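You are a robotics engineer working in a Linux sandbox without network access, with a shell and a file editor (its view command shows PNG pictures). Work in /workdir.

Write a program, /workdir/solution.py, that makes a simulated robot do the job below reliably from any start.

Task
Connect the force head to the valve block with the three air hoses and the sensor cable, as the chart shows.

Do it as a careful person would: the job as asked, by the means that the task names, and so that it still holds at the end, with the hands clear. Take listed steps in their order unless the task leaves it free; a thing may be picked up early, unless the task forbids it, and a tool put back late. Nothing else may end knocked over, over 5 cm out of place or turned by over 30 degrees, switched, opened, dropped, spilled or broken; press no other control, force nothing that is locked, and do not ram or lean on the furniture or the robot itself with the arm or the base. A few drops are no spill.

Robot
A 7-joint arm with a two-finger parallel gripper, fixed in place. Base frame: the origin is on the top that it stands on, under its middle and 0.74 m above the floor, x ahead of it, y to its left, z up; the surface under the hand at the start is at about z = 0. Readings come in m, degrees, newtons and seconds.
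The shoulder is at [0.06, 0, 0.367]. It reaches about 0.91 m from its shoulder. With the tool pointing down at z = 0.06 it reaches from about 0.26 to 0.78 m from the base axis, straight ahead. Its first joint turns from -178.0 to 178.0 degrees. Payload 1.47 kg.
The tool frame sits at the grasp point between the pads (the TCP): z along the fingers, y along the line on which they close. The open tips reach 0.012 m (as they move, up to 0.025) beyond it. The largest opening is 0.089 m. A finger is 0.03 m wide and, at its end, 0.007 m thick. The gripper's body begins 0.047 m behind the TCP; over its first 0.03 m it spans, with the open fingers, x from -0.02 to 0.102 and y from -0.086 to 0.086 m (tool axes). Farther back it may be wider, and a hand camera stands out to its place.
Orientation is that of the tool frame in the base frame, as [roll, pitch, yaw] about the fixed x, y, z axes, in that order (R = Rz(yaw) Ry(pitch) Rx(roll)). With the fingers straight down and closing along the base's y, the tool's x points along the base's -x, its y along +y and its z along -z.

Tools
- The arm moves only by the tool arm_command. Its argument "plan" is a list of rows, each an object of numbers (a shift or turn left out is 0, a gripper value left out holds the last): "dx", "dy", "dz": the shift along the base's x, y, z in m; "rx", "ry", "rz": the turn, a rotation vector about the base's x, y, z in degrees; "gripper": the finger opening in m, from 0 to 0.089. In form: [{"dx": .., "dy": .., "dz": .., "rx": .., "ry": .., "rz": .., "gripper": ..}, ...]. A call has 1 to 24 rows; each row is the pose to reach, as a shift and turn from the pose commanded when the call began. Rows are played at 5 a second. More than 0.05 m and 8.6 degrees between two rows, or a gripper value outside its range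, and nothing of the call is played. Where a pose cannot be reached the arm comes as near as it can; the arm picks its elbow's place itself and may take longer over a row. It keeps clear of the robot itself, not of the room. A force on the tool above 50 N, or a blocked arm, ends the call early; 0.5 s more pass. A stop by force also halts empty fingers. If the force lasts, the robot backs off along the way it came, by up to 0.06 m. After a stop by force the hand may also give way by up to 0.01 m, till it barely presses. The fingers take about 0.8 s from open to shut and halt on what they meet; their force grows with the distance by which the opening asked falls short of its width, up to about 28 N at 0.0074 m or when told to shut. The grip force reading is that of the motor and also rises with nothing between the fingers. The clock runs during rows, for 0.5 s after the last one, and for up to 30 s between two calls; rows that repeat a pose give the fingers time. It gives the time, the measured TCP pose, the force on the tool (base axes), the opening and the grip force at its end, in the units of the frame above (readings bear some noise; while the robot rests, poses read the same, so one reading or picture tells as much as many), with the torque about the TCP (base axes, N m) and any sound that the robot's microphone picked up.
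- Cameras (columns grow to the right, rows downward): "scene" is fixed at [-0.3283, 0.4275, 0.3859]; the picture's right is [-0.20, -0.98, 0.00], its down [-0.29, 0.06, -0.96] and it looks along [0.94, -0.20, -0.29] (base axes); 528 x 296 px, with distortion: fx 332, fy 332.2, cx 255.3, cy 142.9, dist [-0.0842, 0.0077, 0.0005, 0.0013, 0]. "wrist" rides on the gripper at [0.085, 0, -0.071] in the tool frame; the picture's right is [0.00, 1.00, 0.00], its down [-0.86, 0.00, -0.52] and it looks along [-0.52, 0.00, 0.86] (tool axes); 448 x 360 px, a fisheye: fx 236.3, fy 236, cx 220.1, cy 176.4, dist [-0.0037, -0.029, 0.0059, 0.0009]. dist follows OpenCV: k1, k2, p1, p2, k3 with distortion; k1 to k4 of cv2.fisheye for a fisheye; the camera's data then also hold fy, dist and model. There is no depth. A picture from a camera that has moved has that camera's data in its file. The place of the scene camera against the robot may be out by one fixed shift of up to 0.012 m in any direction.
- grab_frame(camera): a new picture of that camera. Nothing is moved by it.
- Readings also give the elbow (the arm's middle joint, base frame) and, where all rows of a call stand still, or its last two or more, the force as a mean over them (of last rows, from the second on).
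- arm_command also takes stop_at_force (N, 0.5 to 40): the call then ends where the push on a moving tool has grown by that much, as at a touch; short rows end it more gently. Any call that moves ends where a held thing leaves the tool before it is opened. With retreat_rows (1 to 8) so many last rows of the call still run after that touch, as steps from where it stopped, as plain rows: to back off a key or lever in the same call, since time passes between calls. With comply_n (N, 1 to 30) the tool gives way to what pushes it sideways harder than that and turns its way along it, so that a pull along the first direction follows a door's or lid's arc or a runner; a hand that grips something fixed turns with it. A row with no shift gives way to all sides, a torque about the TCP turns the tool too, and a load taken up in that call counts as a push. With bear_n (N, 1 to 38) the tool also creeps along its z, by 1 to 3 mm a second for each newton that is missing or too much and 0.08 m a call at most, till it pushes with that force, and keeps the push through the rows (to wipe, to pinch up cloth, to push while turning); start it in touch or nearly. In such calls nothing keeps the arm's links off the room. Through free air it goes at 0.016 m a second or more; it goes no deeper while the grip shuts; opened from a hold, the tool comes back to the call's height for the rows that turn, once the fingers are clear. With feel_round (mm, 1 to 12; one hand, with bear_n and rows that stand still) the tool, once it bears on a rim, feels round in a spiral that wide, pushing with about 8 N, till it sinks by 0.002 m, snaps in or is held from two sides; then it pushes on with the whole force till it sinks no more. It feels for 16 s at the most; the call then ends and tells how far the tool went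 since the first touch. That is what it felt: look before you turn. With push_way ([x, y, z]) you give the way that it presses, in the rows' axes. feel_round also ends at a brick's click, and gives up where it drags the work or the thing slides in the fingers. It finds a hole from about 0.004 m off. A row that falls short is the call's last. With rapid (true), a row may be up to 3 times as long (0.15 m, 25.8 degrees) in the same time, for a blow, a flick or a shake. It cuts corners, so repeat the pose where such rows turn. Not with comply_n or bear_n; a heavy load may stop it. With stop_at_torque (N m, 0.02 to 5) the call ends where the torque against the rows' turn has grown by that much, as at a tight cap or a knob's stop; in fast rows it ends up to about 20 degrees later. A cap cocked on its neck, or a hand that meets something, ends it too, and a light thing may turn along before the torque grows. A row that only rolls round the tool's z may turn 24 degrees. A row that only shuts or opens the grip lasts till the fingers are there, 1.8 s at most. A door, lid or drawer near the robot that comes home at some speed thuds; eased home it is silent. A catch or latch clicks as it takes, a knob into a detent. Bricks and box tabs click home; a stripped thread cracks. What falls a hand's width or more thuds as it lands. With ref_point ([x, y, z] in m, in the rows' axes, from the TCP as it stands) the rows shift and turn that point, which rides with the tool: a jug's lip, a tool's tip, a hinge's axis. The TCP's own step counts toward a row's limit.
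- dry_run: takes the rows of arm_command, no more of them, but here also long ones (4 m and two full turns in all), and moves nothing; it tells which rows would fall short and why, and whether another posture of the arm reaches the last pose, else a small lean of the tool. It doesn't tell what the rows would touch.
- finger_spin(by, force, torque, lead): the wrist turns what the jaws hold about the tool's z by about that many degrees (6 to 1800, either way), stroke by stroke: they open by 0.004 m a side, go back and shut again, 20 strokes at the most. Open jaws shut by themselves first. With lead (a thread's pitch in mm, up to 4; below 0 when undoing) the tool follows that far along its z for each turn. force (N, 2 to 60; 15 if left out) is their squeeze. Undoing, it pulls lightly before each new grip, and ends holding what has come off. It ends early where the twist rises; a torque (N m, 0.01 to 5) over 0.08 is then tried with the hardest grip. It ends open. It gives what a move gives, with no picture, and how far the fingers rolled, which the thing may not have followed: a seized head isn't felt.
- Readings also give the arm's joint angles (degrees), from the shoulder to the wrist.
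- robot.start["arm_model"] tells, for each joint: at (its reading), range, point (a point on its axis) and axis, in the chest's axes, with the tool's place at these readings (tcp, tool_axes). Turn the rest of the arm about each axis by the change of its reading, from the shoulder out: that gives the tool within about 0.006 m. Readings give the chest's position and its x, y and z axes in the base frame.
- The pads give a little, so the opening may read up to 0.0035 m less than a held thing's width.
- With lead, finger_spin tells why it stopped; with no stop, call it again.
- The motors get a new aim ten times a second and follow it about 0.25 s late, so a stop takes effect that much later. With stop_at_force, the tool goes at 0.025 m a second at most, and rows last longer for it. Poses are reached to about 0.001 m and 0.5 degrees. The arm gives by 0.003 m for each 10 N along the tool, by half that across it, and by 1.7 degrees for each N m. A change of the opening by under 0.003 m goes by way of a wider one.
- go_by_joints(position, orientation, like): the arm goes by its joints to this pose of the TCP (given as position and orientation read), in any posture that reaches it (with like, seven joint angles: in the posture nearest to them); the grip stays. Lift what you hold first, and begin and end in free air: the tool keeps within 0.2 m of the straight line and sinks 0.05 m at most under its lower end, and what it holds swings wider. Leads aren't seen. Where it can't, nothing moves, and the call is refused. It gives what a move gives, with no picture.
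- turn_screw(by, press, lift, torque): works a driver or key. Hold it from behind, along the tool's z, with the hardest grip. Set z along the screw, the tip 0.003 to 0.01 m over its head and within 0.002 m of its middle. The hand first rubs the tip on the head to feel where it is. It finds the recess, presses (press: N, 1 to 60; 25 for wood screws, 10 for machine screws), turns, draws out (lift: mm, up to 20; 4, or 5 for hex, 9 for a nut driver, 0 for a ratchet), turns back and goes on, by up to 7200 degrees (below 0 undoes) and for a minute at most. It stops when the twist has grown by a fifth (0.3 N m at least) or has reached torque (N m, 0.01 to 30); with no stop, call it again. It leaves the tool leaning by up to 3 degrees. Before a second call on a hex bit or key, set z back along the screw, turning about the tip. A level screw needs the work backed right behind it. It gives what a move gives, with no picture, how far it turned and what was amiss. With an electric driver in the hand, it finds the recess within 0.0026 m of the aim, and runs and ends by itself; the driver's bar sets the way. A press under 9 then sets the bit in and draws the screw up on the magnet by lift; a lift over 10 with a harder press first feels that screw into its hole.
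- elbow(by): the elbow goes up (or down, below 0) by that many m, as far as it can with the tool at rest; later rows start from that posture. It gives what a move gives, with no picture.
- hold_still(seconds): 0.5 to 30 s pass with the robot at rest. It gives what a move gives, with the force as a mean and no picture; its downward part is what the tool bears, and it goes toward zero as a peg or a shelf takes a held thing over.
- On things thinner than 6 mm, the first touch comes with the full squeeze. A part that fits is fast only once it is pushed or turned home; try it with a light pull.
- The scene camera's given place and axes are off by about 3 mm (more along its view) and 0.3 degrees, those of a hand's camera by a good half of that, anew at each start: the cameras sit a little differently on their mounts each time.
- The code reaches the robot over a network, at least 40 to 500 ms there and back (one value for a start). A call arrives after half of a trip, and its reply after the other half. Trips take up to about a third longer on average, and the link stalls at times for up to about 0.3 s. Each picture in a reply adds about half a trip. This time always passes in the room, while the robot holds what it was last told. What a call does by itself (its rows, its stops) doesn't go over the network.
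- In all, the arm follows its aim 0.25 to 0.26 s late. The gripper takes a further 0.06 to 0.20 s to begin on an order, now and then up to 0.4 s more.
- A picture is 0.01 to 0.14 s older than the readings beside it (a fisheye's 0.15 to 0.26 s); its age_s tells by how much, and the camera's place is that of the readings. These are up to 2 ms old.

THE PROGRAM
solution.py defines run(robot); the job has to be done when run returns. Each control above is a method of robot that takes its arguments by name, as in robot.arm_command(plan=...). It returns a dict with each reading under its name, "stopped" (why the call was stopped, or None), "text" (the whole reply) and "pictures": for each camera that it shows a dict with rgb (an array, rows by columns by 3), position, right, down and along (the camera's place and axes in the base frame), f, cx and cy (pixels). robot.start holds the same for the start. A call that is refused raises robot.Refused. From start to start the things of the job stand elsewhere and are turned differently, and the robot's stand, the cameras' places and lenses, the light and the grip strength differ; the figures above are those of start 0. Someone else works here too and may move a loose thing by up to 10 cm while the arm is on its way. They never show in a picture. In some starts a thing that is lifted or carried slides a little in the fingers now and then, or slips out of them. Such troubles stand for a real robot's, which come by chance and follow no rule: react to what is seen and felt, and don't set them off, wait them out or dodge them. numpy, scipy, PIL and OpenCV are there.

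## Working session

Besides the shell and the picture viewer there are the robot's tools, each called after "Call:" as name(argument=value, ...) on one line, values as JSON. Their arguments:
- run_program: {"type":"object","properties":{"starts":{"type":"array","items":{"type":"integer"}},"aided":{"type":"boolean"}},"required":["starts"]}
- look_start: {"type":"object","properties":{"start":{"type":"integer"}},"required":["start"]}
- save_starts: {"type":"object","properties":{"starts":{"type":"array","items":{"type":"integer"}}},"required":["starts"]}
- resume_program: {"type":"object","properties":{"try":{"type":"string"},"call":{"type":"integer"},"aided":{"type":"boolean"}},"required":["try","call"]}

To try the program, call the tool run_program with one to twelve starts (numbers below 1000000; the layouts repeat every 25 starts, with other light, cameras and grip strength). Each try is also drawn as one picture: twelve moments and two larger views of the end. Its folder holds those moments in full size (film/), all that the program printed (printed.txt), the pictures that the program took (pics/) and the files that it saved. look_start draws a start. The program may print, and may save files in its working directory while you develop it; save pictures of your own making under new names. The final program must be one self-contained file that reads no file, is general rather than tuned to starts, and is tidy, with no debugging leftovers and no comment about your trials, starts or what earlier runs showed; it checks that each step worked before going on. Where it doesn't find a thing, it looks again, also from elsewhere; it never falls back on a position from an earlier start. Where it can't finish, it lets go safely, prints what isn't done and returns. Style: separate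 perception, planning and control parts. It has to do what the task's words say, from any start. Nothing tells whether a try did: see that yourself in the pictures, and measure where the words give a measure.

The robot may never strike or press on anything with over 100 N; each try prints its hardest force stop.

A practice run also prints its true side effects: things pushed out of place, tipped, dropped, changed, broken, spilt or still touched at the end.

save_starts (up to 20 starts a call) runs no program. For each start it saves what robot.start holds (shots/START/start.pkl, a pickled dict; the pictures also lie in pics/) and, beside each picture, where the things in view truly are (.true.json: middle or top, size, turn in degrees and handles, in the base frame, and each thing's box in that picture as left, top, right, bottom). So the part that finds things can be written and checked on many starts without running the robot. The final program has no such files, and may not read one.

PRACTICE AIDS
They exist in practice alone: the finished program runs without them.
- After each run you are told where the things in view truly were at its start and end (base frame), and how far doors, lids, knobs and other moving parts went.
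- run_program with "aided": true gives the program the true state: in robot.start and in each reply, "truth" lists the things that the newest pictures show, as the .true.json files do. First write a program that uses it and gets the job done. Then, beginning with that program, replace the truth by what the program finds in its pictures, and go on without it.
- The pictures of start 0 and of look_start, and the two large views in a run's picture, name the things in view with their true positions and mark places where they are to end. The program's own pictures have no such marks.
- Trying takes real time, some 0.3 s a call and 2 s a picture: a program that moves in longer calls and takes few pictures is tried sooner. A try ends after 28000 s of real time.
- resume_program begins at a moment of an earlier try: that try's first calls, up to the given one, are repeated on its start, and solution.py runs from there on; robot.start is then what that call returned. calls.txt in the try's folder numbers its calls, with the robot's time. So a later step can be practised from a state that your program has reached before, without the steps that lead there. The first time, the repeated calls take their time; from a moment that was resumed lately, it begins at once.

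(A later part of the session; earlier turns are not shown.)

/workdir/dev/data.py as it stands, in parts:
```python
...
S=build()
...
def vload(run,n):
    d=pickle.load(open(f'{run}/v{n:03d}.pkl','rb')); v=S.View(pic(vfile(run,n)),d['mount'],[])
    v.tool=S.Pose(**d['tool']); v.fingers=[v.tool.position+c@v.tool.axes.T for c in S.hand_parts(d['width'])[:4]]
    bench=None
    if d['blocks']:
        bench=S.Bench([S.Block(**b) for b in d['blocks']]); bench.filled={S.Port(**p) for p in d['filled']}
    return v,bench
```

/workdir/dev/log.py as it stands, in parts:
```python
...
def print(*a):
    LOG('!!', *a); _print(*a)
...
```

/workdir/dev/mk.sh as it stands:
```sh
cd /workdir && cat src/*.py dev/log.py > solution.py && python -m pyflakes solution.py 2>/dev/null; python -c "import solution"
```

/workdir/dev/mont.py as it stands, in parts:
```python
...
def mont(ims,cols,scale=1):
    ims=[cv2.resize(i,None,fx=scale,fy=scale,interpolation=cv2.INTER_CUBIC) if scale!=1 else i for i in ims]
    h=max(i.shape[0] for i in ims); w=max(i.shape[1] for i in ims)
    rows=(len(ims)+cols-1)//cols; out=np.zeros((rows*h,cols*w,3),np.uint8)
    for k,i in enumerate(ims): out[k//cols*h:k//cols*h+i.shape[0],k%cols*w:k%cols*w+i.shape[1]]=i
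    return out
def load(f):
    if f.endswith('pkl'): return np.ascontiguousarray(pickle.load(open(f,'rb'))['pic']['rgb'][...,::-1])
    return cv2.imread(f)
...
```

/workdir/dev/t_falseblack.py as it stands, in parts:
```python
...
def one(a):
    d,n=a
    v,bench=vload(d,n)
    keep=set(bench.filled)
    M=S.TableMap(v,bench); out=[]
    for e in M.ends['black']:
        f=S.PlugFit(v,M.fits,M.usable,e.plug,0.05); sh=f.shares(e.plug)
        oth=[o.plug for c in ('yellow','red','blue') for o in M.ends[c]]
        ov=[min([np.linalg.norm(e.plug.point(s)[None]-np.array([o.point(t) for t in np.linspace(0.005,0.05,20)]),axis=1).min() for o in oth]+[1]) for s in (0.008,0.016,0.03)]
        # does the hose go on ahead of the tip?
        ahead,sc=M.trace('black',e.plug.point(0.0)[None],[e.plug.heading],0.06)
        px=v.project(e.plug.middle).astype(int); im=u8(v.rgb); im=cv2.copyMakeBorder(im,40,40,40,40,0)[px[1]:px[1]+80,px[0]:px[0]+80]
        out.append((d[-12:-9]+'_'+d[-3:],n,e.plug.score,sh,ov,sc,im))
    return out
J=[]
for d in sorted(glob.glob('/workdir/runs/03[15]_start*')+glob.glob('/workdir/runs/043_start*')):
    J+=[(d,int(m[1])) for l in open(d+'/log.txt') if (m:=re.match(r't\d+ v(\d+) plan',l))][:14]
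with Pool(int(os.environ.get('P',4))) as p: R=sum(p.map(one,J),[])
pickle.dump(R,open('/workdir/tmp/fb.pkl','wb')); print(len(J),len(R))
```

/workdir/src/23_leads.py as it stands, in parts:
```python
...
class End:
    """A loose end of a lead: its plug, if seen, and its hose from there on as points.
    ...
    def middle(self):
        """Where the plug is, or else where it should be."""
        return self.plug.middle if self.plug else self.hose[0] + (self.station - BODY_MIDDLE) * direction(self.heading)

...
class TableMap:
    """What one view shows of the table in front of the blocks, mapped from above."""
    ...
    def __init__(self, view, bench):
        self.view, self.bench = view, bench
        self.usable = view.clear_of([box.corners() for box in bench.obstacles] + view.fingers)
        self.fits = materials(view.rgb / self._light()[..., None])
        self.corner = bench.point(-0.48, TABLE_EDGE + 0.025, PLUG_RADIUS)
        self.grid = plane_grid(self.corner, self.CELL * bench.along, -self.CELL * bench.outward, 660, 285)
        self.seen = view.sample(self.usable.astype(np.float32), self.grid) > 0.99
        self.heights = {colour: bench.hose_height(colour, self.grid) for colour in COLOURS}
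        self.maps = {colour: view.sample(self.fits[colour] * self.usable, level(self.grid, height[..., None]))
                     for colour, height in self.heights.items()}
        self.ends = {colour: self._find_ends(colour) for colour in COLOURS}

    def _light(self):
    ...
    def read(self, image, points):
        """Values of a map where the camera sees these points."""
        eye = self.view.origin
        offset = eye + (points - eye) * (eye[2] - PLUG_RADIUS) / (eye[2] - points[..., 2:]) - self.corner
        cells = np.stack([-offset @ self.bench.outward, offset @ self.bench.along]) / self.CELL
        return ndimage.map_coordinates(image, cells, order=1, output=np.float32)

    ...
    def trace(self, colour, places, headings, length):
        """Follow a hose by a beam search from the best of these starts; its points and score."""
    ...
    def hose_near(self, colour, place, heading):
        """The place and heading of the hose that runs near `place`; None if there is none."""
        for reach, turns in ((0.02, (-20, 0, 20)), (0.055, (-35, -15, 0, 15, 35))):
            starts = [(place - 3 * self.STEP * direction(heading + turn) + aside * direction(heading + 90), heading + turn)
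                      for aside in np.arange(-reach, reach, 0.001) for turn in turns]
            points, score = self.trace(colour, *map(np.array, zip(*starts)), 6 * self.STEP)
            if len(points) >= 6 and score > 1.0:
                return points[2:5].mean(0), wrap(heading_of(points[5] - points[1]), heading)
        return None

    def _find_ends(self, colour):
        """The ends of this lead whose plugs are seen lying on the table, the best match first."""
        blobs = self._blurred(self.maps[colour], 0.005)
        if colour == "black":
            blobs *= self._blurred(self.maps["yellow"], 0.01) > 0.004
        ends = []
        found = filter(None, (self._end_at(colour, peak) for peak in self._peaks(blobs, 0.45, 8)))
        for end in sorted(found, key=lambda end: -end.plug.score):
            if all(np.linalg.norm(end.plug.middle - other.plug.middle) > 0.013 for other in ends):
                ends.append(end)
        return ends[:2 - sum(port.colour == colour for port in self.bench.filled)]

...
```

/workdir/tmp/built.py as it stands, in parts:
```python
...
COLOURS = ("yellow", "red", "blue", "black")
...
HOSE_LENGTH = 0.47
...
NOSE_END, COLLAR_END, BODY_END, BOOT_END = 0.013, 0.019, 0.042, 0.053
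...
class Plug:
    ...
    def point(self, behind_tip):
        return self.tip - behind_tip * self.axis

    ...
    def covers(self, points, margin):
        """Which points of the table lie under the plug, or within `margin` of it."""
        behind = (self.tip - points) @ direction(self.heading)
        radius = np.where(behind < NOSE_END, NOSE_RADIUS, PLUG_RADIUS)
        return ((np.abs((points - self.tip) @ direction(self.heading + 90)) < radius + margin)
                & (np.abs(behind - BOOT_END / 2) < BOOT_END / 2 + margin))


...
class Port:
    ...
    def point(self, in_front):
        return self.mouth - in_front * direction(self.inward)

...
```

View /workdir/tmp/m.png

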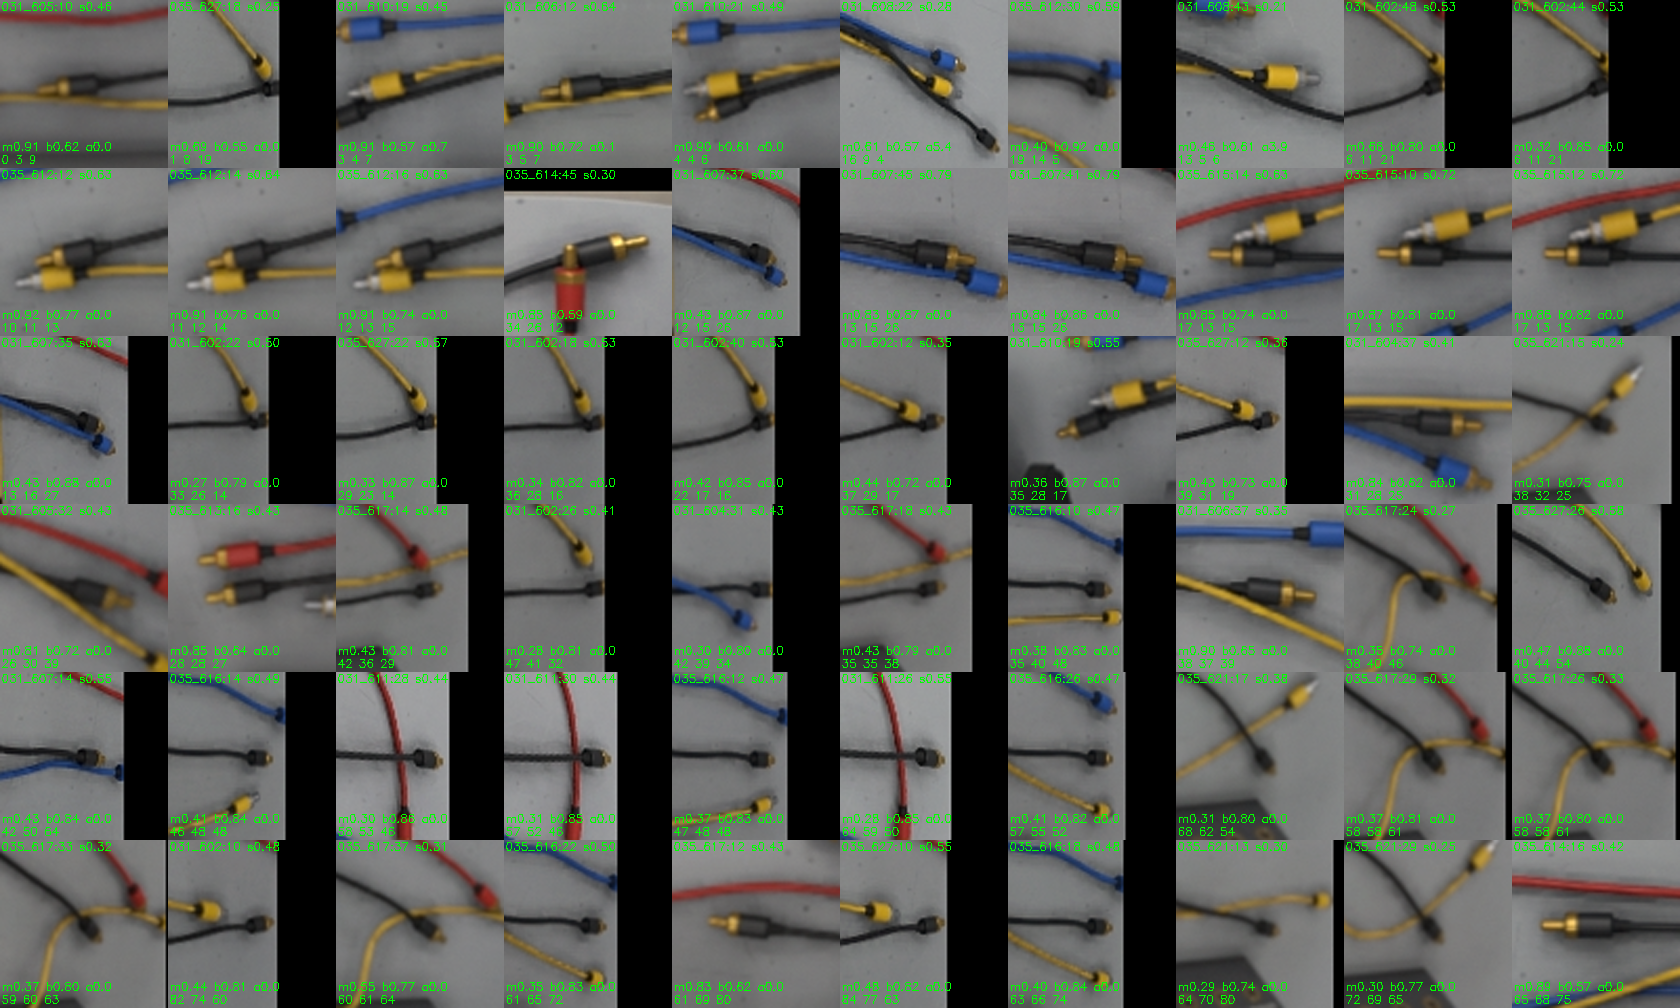

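```bash
cd /workdir && python - <<'EOF'
s=open('dev/t_falseblack.py').read()
s=s.replace("    for e in M.ends['black']:\n","    for col,e in [(c,e) for c in S.COLOURS for e in M.ends[c]]:\n").replace("for c in ('yellow','red','blue') for o","for c in S.COLOURS if c!=col for o").replace("M.trace('black'","M.trace(col").replace("sc,im))","sc,im,col))").replace("    M=S.TableMap(v,bench); out=[]","    M=S.TableMap(v,bench); out=[]; bench.filled=keep")
s=s.replace("/workdir/runs/043_start*')","/workdir/runs/04[23]_start*')")
open('dev/t_falseblack.py','w').write(s)
EOF
sed -i 's/        return ends\[:2 - sum/        return ends[:2] if LOG("all") else ends[:2 - sum/' src/23_leads.py; sed -i "s/^J=\[\]/S.LOG=lambda *a: True\nJ=[]/" dev/t_falseblack.py; OMP_NUM_THREADS=1 P=2 python dev/t_falseblack.py; sed -i 's/ends\[:2\] if LOG("all") else //' src/23_leads.py; grep -n "return ends" src/23_leads.py; cat > tmp/p.py <<'EOF'
import sys; sys.path.insert(0,'dev')
from data import *
R=pickle.load(open('tmp/fb.pkl','rb'))
R=[r for r in R if r[5]>0.3 or r[2]<0.15]
R.sort(key=lambda r:-r[5]); print(len(R))
ims=[]
for r in R[:70]:
    im=cv2.resize(r[6],None,fx=2.1,fy=2.1,interpolation=cv2.INTER_CUBIC)
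    cv2.putText(im,f'{r[0]}:{r[1]} s{r[2]:.2f}',(1,10),0,0.38,(0,255,0),1)
    cv2.putText(im,r[7][:3]+' m%.2f b%.2f a%.1f'%(r[3][0],r[3][1],r[5]),(1,150),0,0.38,(0,255,0),1)
    cv2.putText(im,' '.join('%.0f'%(x*1000) for x in r[4]),(1,163),0,0.38,(0,255,0),1); cv2.circle(im,(85,85),2,(255,0,255),-1); ims.append(im)
cv2.imwrite('tmp/m.png',mont(ims,10,1))
EOF
python tmp/p.py
```

```text
319 1329
223:        return ends[:2 - sum(port.colour == colour for port in self.bench.filled)]
157
```

View /workdir/tmp/m.png

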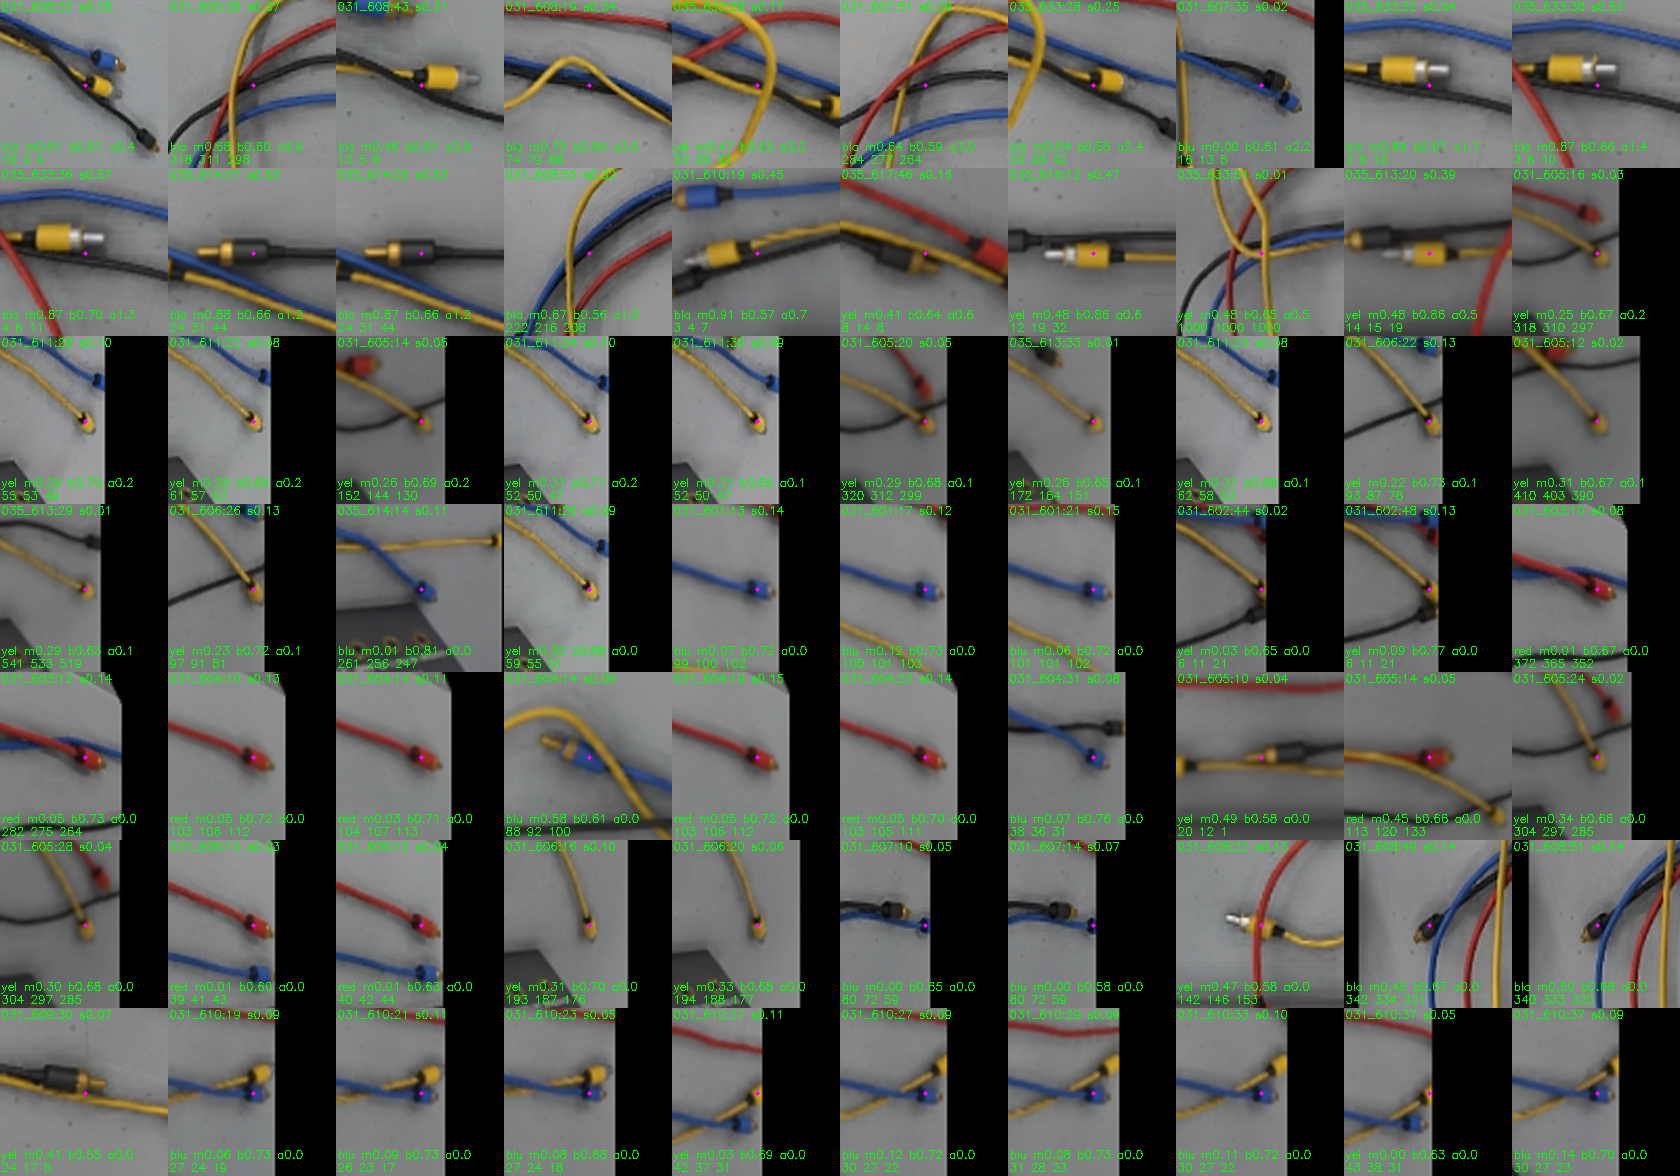

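```bash
cd /workdir && python - <<'EOF'
p='/workdir/src/23_leads.py'; s=open(p).read()
def rep(a,b):
    global s
    assert s.count(a)==1,(s.count(a),a)
    s=s.replace(a,b)
rep("""        self.ends = {colour: self._find_ends(colour) for colour in COLOURS}
""","""        self.ends = {}
        for colour in COLOURS:
            self.ends[colour] = self._find_ends(colour)
""")
rep("""            return None
        hose, _ = self.trace(colour, plug.point(BOOT_END)[None], [plug.heading + 180], HOSE_LENGTH)
        return End(plug, hose) if len(hose) > 3 else None
""","""            return None
        hose, _ = self.trace(colour, plug.point(BOOT_END)[None], [plug.heading + 180], HOSE_LENGTH)
        return End(plug, hose) if len(hose) > 3 and not self._is_mirage(plug) else None

    def _is_mirage(self, plug):
        \"\"\"Whether a match is only a hose that passes another lead: it runs on, or a plug lies there already.\"\"\"
        _, onward = self.trace(plug.colour, plug.tip[None], [plug.heading], 0.06)
        return onward > 1.5 or any(end.plug.score > 0.2 and end.plug.covers(plug.point(NOSE_END), 0.0)
                                   for ends in self.ends.values() for end in ends)
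""")
open(p,'w').write(s)
EOF
cat > tmp/p.py <<'EOF'
import sys; sys.path.insert(0,'dev')
from data import *
for r,n in (('035_start633',32),('035_start633',38),('043_start608',1),('031_start610',19),('035_start612',12),('031_start605',10)):
    v,bench=vload('runs/'+r,n); bench.filled={p for p in bench.filled if p.colour!='black'}; M=S.TableMap(v,bench)
    print(r,n,[(e.plug.middle[:2],round(e.plug.score,2)) for e in M.ends['black']])
EOF
python tmp/p.py; sh dev/mk.sh
```

```text
035_start633 32 [(array([0.5224, 0.4304]), np.float64(0.73))]
035_start633 38 [(array([0.5159, 0.4281]), np.float64(0.69))]
043_start608 1 []
031_start610 19 [(array([0.1996, 0.1641]), np.float64(0.55)), (array([0.6852, 0.1311]), np.float64(0.42))]
035_start612 12 [(array([0.2674, 0.2054]), np.float64(0.63))]
031_start605 10 [(array([0.3426, 0.1719]), np.float64(0.46))]
```

```bash
cd /workdir && ls && cp -r src src_v9 && sh dev/mk.sh && wc -l solution.py src/*.py && ls runs | tail -15
```

```text
dev
pics
runs
shots
solution.py
src
src_v1
src_v2
src_v3
src_v4
src_v5
src_v6
src_v7
src_v8
start0
tmp
  1943 solution.py
    44 src/00_head.py
   254 src/10_geometry.py
   100 src/20_view.py
   109 src/21_sockets.py
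   113 src/22_chart.py
   319 src/23_leads.py
   469 src/30_planning.py
   133 src/40_arm.py
   363 src/50_job.py
  3847 total
035_start617
035_start618
035_start619
035_start620
035_start621
035_start627
035_start633
036_start618
037_start618
038_start618
039_start633
040_start633
041_start614
042_start633
043_start608
```

Call:
run_program(starts=[700,701,702,703,704,705,706,707,708,709,711,714])

```text
start 700: the program ran to its end; ended at 475 s after 244 calls; force stops 0; side effects: none; picture: runs/044_start700/film.png
truly, at the start (base frame, m): red air hose middle [0.57, 0.325, 0.004]; red coupling middle [0.828, 0.304, 0.007], turned 82.0 degrees; red coupling middle [0.313, 0.345, 0.007], turned 81.0 degrees; blue air hose middle [0.453, 0.208, 0.005]; blue coupling middle [0.705, 0.161, 0.007], turned 84.0 degrees; blue coupling middle [0.206, 0.279, 0.007], turned 75.0 degrees; yellow sensor cable middle [0.565, 0.246, 0.004]; yellow connector middle [0.823, 0.248, 0.007], turned 88.0 degrees; yellow connector middle [0.307, 0.239, 0.008], turned -176.0 degrees; black air hose middle [0.421, 0.212, 0.004]; black coupling middle [0.677, 0.227, 0.007], turned 84.0 degrees; black coupling middle [0.164, 0.195, 0.007], turned 84.0 degrees
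truly, at the end (base frame, m): red air hose middle [0.475, 0.242, 0.028]; red coupling middle [0.589, 0.117, 0.055], turned 8.0 degrees; red coupling middle [0.361, 0.117, 0.055], turned 71.0 degrees; blue air hose middle [0.496, 0.215, 0.032]; blue coupling middle [0.672, 0.117, 0.055], turned 178.0 degrees; blue coupling middle [0.319, 0.117, 0.055], turned 92.0 degrees; yellow sensor cable middle [0.472, 0.25, 0.034]; yellow connector middle [0.547, 0.117, 0.055], turned 156.0 degrees; yellow connector middle [0.403, 0.117, 0.055], turned 10.0 degrees; black air hose middle [0.454, 0.217, 0.033]; black coupling middle [0.63, 0.117, 0.055], turned -178.0 degrees; black coupling middle [0.277, 0.117, 0.055], turned 83.0 degrees
Done: all four leads are connected as the chart shows.

start 701: the program ran to its end; ended at 486 s after 245 calls; force stops 0; side effects: none; picture: runs/044_start701/film.png
truly, at the start (base frame, m): red air hose middle [0.466, 0.37, 0.004]; red coupling middle [0.724, 0.383, 0.007], turned 89.0 degrees; red coupling middle [0.208, 0.358, 0.007], turned 88.0 degrees; blue air hose middle [0.447, 0.301, 0.004]; blue coupling middle [0.705, 0.308, 0.007], turned 88.0 degrees; blue coupling middle [0.189, 0.293, 0.007], turned 87.0 degrees; yellow sensor cable middle [0.558, 0.234, 0.003]; yellow connector middle [0.815, 0.216, 0.007], turned 84.0 degrees; yellow connector middle [0.301, 0.252, 0.007], turned 84.0 degrees; black air hose middle [0.412, 0.183, 0.004]; black coupling middle [0.668, 0.213, 0.007], turned 92.0 degrees; black coupling middle [0.156, 0.153, 0.007], turned 92.0 degrees
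truly, at the end (base frame, m): red air hose middle [0.475, 0.243, 0.031]; red coupling middle [0.589, 0.117, 0.055], turned 28.0 degrees; red coupling middle [0.361, 0.117, 0.055], turned 49.0 degrees; blue air hose middle [0.496, 0.218, 0.043]; blue coupling middle [0.673, 0.117, 0.055], turned -24.0 degrees; blue coupling middle [0.319, 0.117, 0.055], turned 50.0 degrees; yellow sensor cable middle [0.48, 0.248, 0.026]; yellow connector middle [0.547, 0.117, 0.055], turned 142.0 degrees; yellow connector middle [0.403, 0.117, 0.055], turned 169.0 degrees; black air hose middle [0.453, 0.216, 0.032]; black coupling middle [0.63, 0.117, 0.055], turned 174.0 degrees; black coupling middle [0.277, 0.117, 0.055], turned 68.0 degrees
Trouble with the red lead's plug on the far block: a move was stopped: stopped in row 14: the held thing left the tool; the commanded pose is now the measured one.
Done: all four leads are connected as the chart shows.

start 702: the program ran to its end; ended at 491 s after 257 calls; force stops 0; side effects: none; picture: runs/044_start702/film.png
truly, at the start (base frame, m): red air hose middle [0.556, 0.331, 0.004]; red coupling middle [0.813, 0.306, 0.007], turned 82.0 degrees; red coupling middle [0.299, 0.352, 0.007], turned 88.0 degrees; blue air hose middle [0.535, 0.322, 0.005]; blue coupling middle [0.791, 0.353, 0.007], turned 104.0 degrees; blue coupling middle [0.279, 0.299, 0.007], turned 83.0 degrees; yellow sensor cable middle [0.406, 0.247, 0.003]; yellow connector middle [0.664, 0.242, 0.007], turned 87.0 degrees; yellow connector middle [0.148, 0.254, 0.007], turned 87.0 degrees; black air hose middle [0.499, 0.191, 0.004]; black coupling middle [0.753, 0.235, 0.007], turned 96.0 degrees; black coupling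 middle [0.245, 0.147, 0.007], turned 95.0 degrees
truly, at the end (base frame, m): red air hose middle [0.476, 0.243, 0.034]; red coupling middle [0.589, 0.118, 0.055], turned -173.0 degrees; red coupling middle [0.361, 0.117, 0.055], turned 43.0 degrees; blue air hose middle [0.496, 0.218, 0.039]; blue coupling middle [0.672, 0.118, 0.055], turned 161.0 degrees; blue coupling middle [0.319, 0.117, 0.055], turned 94.0 degrees; yellow sensor cable middle [0.469, 0.249, 0.031]; yellow connector middle [0.547, 0.117, 0.055], turned 180.0 degrees; yellow connector middle [0.403, 0.117, 0.055], turned 151.0 degrees; black air hose middle [0.454, 0.216, 0.031]; black coupling middle [0.631, 0.117, 0.055], turned -178.0 degrees; black coupling middle [0.277, 0.117, 0.055], turned 90.0 degrees
Done: all four leads are connected as the chart shows.

start 703: the program ran to its end; ended at 552 s after 265 calls; force stops 0; side effects: none; picture: runs/044_start703/film.png
truly, at the start (base frame, m): red air hose middle [0.41, 0.352, 0.005]; red coupling middle [0.668, 0.355, 0.008], turned 178.0 degrees; red coupling middle [0.152, 0.342, 0.007], turned 87.0 degrees; blue air hose middle [0.516, 0.338, 0.004]; blue coupling middle [0.771, 0.379, 0.007], turned 95.0 degrees; blue coupling middle [0.262, 0.296, 0.007], turned 94.0 degrees; yellow sensor cable middle [0.595, 0.202, 0.003]; yellow connector middle [0.339, 0.166, 0.007], turned 97.0 degrees; black air hose middle [0.564, 0.272, 0.004]; black coupling middle [0.816, 0.325, 0.007], turned 98.0 degrees; black coupling middle [0.311, 0.219, 0.007], turned 98.0 degrees
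truly, at the end (base frame, m): red air hose middle [0.474, 0.243, 0.031]; red coupling middle [0.589, 0.118, 0.055], turned -179.0 degrees; red coupling middle [0.361, 0.117, 0.055], turned 70.0 degrees; blue air hose middle [0.496, 0.218, 0.043]; blue coupling middle [0.673, 0.117, 0.055], turned 161.0 degrees; blue coupling middle [0.319, 0.117, 0.055], turned 63.0 degrees; yellow sensor cable middle [0.484, 0.247, 0.027]; yellow connector middle [0.547, 0.117, 0.055], turned 179.0 degrees; yellow connector middle [0.403, 0.117, 0.055], turned 98.0 degrees; black air hose middle [0.453, 0.219, 0.044]; black coupling middle [0.63, 0.118, 0.055], turned 162.0 degrees; black coupling middle [0.277, 0.117, 0.055], turned 26.0 degrees
Done: all four leads are connected as the chart shows.

start 704: the program ran to its end; ended at 744 s after 337 calls; force stops 0; side effects: none; picture: runs/044_start704/film.png
truly, at the start (base frame, m): red air hose middle [0.415, 0.362, 0.004]; red coupling middle [0.672, 0.353, 0.007], turned 84.0 degrees; red coupling middle [0.157, 0.371, 0.007], turned 84.0 degrees; blue air hose middle [0.567, 0.208, 0.005]; blue coupling middle [0.822, 0.244, 0.007], turned 96.0 degrees; blue coupling middle [0.313, 0.161, 0.008], turned -168.0 degrees; yellow sensor cable middle [0.385, 0.191, 0.003]; yellow connector middle [0.637, 0.135, 0.007], turned 77.0 degrees; yellow connector middle [0.134, 0.247, 0.007], turned 81.0 degrees; black air hose middle [0.489, 0.233, 0.004]; black coupling middle [0.746, 0.255, 0.007], turned 88.0 degrees; black coupling middle [0.232, 0.207, 0.008], turned -173.0 degrees
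truly, at the end (base frame, m): red air hose middle [0.473, 0.245, 0.038]; red coupling middle [0.589, 0.117, 0.055], turned -118.0 degrees; red coupling middle [0.361, 0.117, 0.055], turned 60.0 degrees; blue air hose middle [0.495, 0.218, 0.036]; blue coupling middle [0.672, 0.117, 0.055], turned 2.0 degrees; blue coupling middle [0.319, 0.117, 0.055], turned -2.0 degrees; yellow sensor cable middle [0.48, 0.229, 0.036]; yellow connector middle [0.547, 0.117, 0.055], turned -180.0 degrees; yellow connector middle [0.403, 0.117, 0.055], turned 180.0 degrees; black air hose middle [0.462, 0.215, 0.036]; black coupling middle [0.63, 0.118, 0.055], turned -180.0 degrees; black coupling middle [0.277, 0.117, 0.055], turned 95.0 degrees
Done: all four leads are connected as the chart shows.

start 705: the program ran to its end; ended at 597 s after 289 calls; force stops 0; side effects: none; picture: runs/044_start705/film.png
truly, at the start (base frame, m): red air hose middle [0.381, 0.225, 0.004]; red coupling middle [0.639, 0.233, 0.007], turned 90.0 degrees; red coupling middle [0.123, 0.223, 0.007], turned 84.0 degrees; blue air hose middle [0.562, 0.321, 0.004]; blue coupling middle [0.82, 0.323, 0.007], turned 87.0 degrees; blue coupling middle [0.304, 0.318, 0.007], turned 86.0 degrees; yellow sensor cable middle [0.509, 0.148, 0.003]; yellow connector middle [0.767, 0.134, 0.007], turned 85.0 degrees; yellow connector middle [0.251, 0.162, 0.007], turned 85.0 degrees; black air hose middle [0.592, 0.204, 0.004]; black coupling middle [0.847, 0.236, 0.007], turned 89.0 degrees; black coupling middle [0.336, 0.171, 0.007], turned 90.0 degrees
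truly, at the end (base frame, m): red air hose middle [0.476, 0.241, 0.027]; red coupling middle [0.589, 0.117, 0.055], turned -178.0 degrees; red coupling middle [0.361, 0.117, 0.055], turned 82.0 degrees; blue air hose middle [0.493, 0.219, 0.039]; blue coupling middle [0.672, 0.117, 0.055], turned 154.0 degrees; blue coupling middle [0.319, 0.117, 0.055], turned 70.0 degrees; yellow sensor cable middle [0.48, 0.248, 0.032]; yellow connector middle [0.547, 0.117, 0.055], turned -149.0 degrees; yellow connector middle [0.403, 0.118, 0.054], turned -178.0 degrees; black air hose middle [0.454, 0.218, 0.039]; black coupling middle [0.631, 0.117, 0.055], turned -177.0 degrees; black coupling middle [0.277, 0.118, 0.055], turned 178.0 degrees
Done: all four leads are connected as the chart shows.

start 706: the program ran to its end; ended at 851 s after 416 calls; force stops 0; side effects: al black hose a on the floor; al black hose b on the floor; picture: runs/044_start706/film.png
truly, at the start (base frame, m): red air hose middle [0.441, 0.364, 0.004]; red coupling middle [0.698, 0.344, 0.007], turned 82.0 degrees; red coupling middle [0.184, 0.384, 0.007], turned 81.0 degrees; blue air hose middle [0.465, 0.286, 0.004]; blue coupling middle [0.722, 0.304, 0.007], turned 90.0 degrees; blue coupling middle [0.207, 0.268, 0.007], turned 89.0 degrees; yellow sensor cable middle [0.469, 0.145, 0.003]; yellow connector middle [0.726, 0.129, 0.007], turned 85.0 degrees; yellow connector middle [0.211, 0.162, 0.007], turned 85.0 degrees; black air hose middle [0.567, 0.241, 0.004]; black coupling middle [0.821, 0.28, 0.007], turned 95.0 degrees; black coupling middle [0.311, 0.201, 0.007], turned 94.0 degrees
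truly, at the end (base frame, m): red air hose middle [0.475, 0.244, 0.037]; red coupling middle [0.589, 0.117, 0.055], turned -138.0 degrees; red coupling middle [0.361, 0.117, 0.055], turned 60.0 degrees; blue air hose middle [0.496, 0.218, 0.04]; blue coupling middle [0.673, 0.117, 0.055], turned 132.0 degrees; blue coupling middle [0.319, 0.117, 0.055], turned 55.0 degrees; yellow sensor cable middle [0.494, 0.245, 0.028]; yellow connector middle [0.547, 0.117, 0.055], turned -180.0 degrees; yellow connector middle [0.403, 0.117, 0.055], turned 179.0 degrees; black air hose middle [0.932, 0.648, -0.736]; black coupling middle [0.847, 0.858, -0.732], turned -110.0 degrees
Trouble with the black lead's plug on the near block: the fingers did not close on it alone.
Not done: the black lead's plug on the near block; the black lead's plug on the far block

start 707: the program ran to its end; ended at 715 s after 322 calls; force stops 0; side effects: none; picture: runs/044_start707/film.png
truly, at the start (base frame, m): red air hose middle [0.547, 0.315, 0.004]; red coupling middle [0.804, 0.286, 0.007], turned 80.0 degrees; red coupling middle [0.291, 0.345, 0.007], turned 79.0 degrees; blue air hose middle [0.541, 0.2, 0.005]; blue coupling middle [0.797, 0.217, 0.007], turned 85.0 degrees; blue coupling middle [0.287, 0.158, 0.008], turned -167.0 degrees; yellow sensor cable middle [0.384, 0.197, 0.003]; yellow connector middle [0.635, 0.153, 0.007], turned 94.0 degrees; yellow connector middle [0.133, 0.247, 0.007], turned 83.0 degrees; black air hose middle [0.458, 0.243, 0.004]; black coupling middle [0.715, 0.23, 0.007], turned 83.0 degrees; black coupling middle [0.201, 0.264, 0.007], turned 79.0 degrees
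truly, at the end (base frame, m): red air hose middle [0.476, 0.243, 0.029]; red coupling middle [0.588, 0.117, 0.055], turned -176.0 degrees; red coupling middle [0.361, 0.117, 0.055], turned 74.0 degrees; blue air hose middle [0.497, 0.218, 0.035]; blue coupling middle [0.673, 0.117, 0.055], turned -179.0 degrees; blue coupling middle [0.319, 0.117, 0.055], turned 179.0 degrees; yellow sensor cable middle [0.482, 0.244, 0.03]; yellow connector middle [0.547, 0.117, 0.055], turned 147.0 degrees; yellow connector middle [0.403, 0.117, 0.055], turned 63.0 degrees; black air hose middle [0.454, 0.215, 0.029]; black coupling middle [0.631, 0.117, 0.055], turned -16.0 degrees; black coupling middle [0.278, 0.117, 0.055], turned 80.0 degrees
Done: all four leads are connected as the chart shows.

start 708: the program ran to its end; ended at 739 s after 364 calls; force stops 0; side effects: none; picture: runs/044_start708/film.png
truly, at the start (base frame, m): red air hose middle [0.365, 0.435, 0.004]; red coupling middle [0.571, 0.59, 0.007], turned 123.0 degrees; red coupling middle [0.159, 0.28, 0.007], turned 123.0 degrees; blue air hose middle [0.399, 0.383, 0.004]; blue coupling middle [0.613, 0.527, 0.008], turned 42.0 degrees; blue coupling middle [0.187, 0.236, 0.007], turned 115.0 degrees; yellow sensor cable middle [0.415, 0.263, 0.003]; yellow connector middle [0.552, 0.481, 0.013], turned 106.0 degrees; yellow connector middle [0.28, 0.043, 0.007], turned 146.0 degrees; black air hose middle [0.45, 0.296, 0.005]; black coupling middle [0.635, 0.476, 0.007], turned 124.0 degrees; black coupling middle [0.267, 0.115, 0.007], turned 140.0 degrees
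truly, at the end (base frame, m): red air hose middle [0.377, 0.297, 0.035]; red coupling middle [0.546, 0.287, 0.055], turned -70.0 degrees; red coupling middle [0.385, 0.126, 0.055], turned 92.0 degrees; blue air hose middle [0.41, 0.293, 0.037]; blue coupling middle [0.605, 0.346, 0.055], turned -13.0 degrees; blue coupling middle [0.355, 0.097, 0.055], turned 130.0 degrees; yellow sensor cable middle [0.397, 0.308, 0.027]; yellow connector middle [0.516, 0.257, 0.055], turned 46.0 degrees; yellow connector middle [0.414, 0.156, 0.055], turned 44.0 degrees; black air hose middle [0.38, 0.263, 0.033]; black coupling middle [0.575, 0.317, 0.055], turned -133.0 degrees; black coupling middle [0.325, 0.067, 0.054], turned -138.0 degrees
Trouble with the yellow lead's plug on the near block: the fingers came down on something.
Done: all four leads are connected as the chart shows.

start 709: the program ran to its end; ended at 529 s after 264 calls; force stops 0; side effects: none; picture: runs/044_start709/film.png
truly, at the start (base frame, m): red air hose middle [0.544, 0.314, 0.004]; red coupling middle [0.801, 0.295, 0.007], turned 82.0 degrees; red coupling middle [0.288, 0.346, 0.007], turned 76.0 degrees; blue air hose middle [0.474, 0.328, 0.005]; blue coupling middle [0.731, 0.339, 0.007], turned 81.0 degrees; blue coupling middle [0.216, 0.312, 0.007], turned 82.0 degrees; yellow sensor cable middle [0.577, 0.189, 0.003]; yellow connector middle [0.831, 0.233, 0.007], turned 98.0 degrees; yellow connector middle [0.323, 0.146, 0.007], turned 98.0 degrees; black air hose middle [0.419, 0.2, 0.004]; black coupling middle [0.677, 0.217, 0.007], turned 89.0 degrees; black coupling middle [0.162, 0.183, 0.007], turned 89.0 degrees
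truly, at the end (base frame, m): red air hose middle [0.477, 0.244, 0.036]; red coupling middle [0.589, 0.117, 0.055], turned 179.0 degrees; red coupling middle [0.361, 0.117, 0.055], turned 71.0 degrees; blue air hose middle [0.494, 0.218, 0.043]; blue coupling middle [0.673, 0.117, 0.055], turned -169.0 degrees; blue coupling middle [0.319, 0.117, 0.055], turned 113.0 degrees; yellow sensor cable middle [0.477, 0.249, 0.028]; yellow connector middle [0.547, 0.117, 0.055], turned 179.0 degrees; yellow connector middle [0.403, 0.117, 0.055], turned 42.0 degrees; black air hose middle [0.454, 0.217, 0.034]; black coupling middle [0.631, 0.117, 0.055], turned 179.0 degrees; black coupling middle [0.277, 0.117, 0.055], turned 115.0 degrees
Done: all four leads are connected as the chart shows.

start 711: the program ran to its end; ended at 561 s after 279 calls; force stops 0; side effects: none; picture: runs/044_start711/film.png
truly, at the start (base frame, m): red air hose middle [0.457, 0.361, 0.005]; red coupling middle [0.626, 0.556, 0.007], turned 132.0 degrees; red coupling middle [0.277, 0.178, 0.007], turned -21.0 degrees; blue air hose middle [0.42, 0.363, 0.004]; blue coupling middle [0.639, 0.499, 0.007], turned 121.0 degrees; blue coupling middle [0.207, 0.219, 0.007], turned 127.0 degrees; yellow sensor cable middle [0.546, 0.305, 0.003]; yellow connector middle [0.729, 0.488, 0.007], turned 133.0 degrees; yellow connector middle [0.364, 0.124, 0.007], turned 133.0 degrees; black air hose middle [0.41, 0.266, 0.006]; black coupling middle [0.54, 0.487, 0.009], turned -115.0 degrees; black coupling middle [0.256, 0.059, 0.007], turned 137.0 degrees
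truly, at the end (base frame, m): red air hose middle [0.377, 0.296, 0.032]; red coupling middle [0.546, 0.287, 0.055], turned -125.0 degrees; red coupling middle [0.385, 0.126, 0.055], turned 139.0 degrees; blue air hose middle [0.409, 0.293, 0.044]; blue coupling middle [0.605, 0.346, 0.055], turned -87.0 degrees; blue coupling middle [0.355, 0.097, 0.055], turned -49.0 degrees; yellow sensor cable middle [0.386, 0.309, 0.026]; yellow connector middle [0.516, 0.258, 0.055], turned -135.0 degrees; yellow connector middle [0.414, 0.156, 0.055], turned 161.0 degrees; black air hose middle [0.378, 0.264, 0.039]; black coupling middle [0.575, 0.317, 0.055], turned -135.0 degrees; black coupling middle [0.325, 0.067, 0.054], turned -135.0 degrees
Done: all four leads are connected as the chart shows.

start 714: the program ran to its end; ended at 633 s after 307 calls; force stops 0; side effects: none; picture: runs/044_start714/film.png
truly, at the start (base frame, m): red air hose middle [0.398, 0.332, 0.004]; red coupling middle [0.654, 0.37, 0.007], turned 95.0 degrees; red coupling middle [0.143, 0.294, 0.007], turned 94.0 degrees; blue air hose middle [0.353, 0.191, 0.005]; blue coupling middle [0.606, 0.142, 0.008], turned 164.0 degrees; blue coupling middle [0.097, 0.229, 0.007], turned 72.0 degrees; yellow sensor cable middle [0.563, 0.166, 0.003]; yellow connector middle [0.821, 0.182, 0.007], turned 94.0 degrees; yellow connector middle [0.306, 0.147, 0.007], turned 94.0 degrees; black air hose middle [0.556, 0.282, 0.004]; black coupling middle [0.814, 0.277, 0.007], turned 85.0 degrees; black coupling middle [0.298, 0.286, 0.007], turned 85.0 degrees
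truly, at the end (base frame, m): red air hose middle [0.474, 0.244, 0.035]; red coupling middle [0.589, 0.117, 0.055], turned -39.0 degrees; red coupling middle [0.361, 0.117, 0.055], turned 52.0 degrees; blue air hose middle [0.496, 0.215, 0.034]; blue coupling middle [0.672, 0.117, 0.055], turned 1.0 degrees; blue coupling middle [0.319, 0.117, 0.055], turned 0.0 degrees; yellow sensor cable middle [0.471, 0.245, 0.033]; yellow connector middle [0.547, 0.117, 0.055], turned 180.0 degrees; yellow connector middle [0.403, 0.117, 0.055], turned -180.0 degrees; black air hose middle [0.454, 0.218, 0.034]; black coupling middle [0.63, 0.117, 0.055], turned -179.0 degrees; black coupling middle [0.278, 0.118, 0.055], turned 66.0 degrees
Done: all four leads are connected as the chart shows.
```

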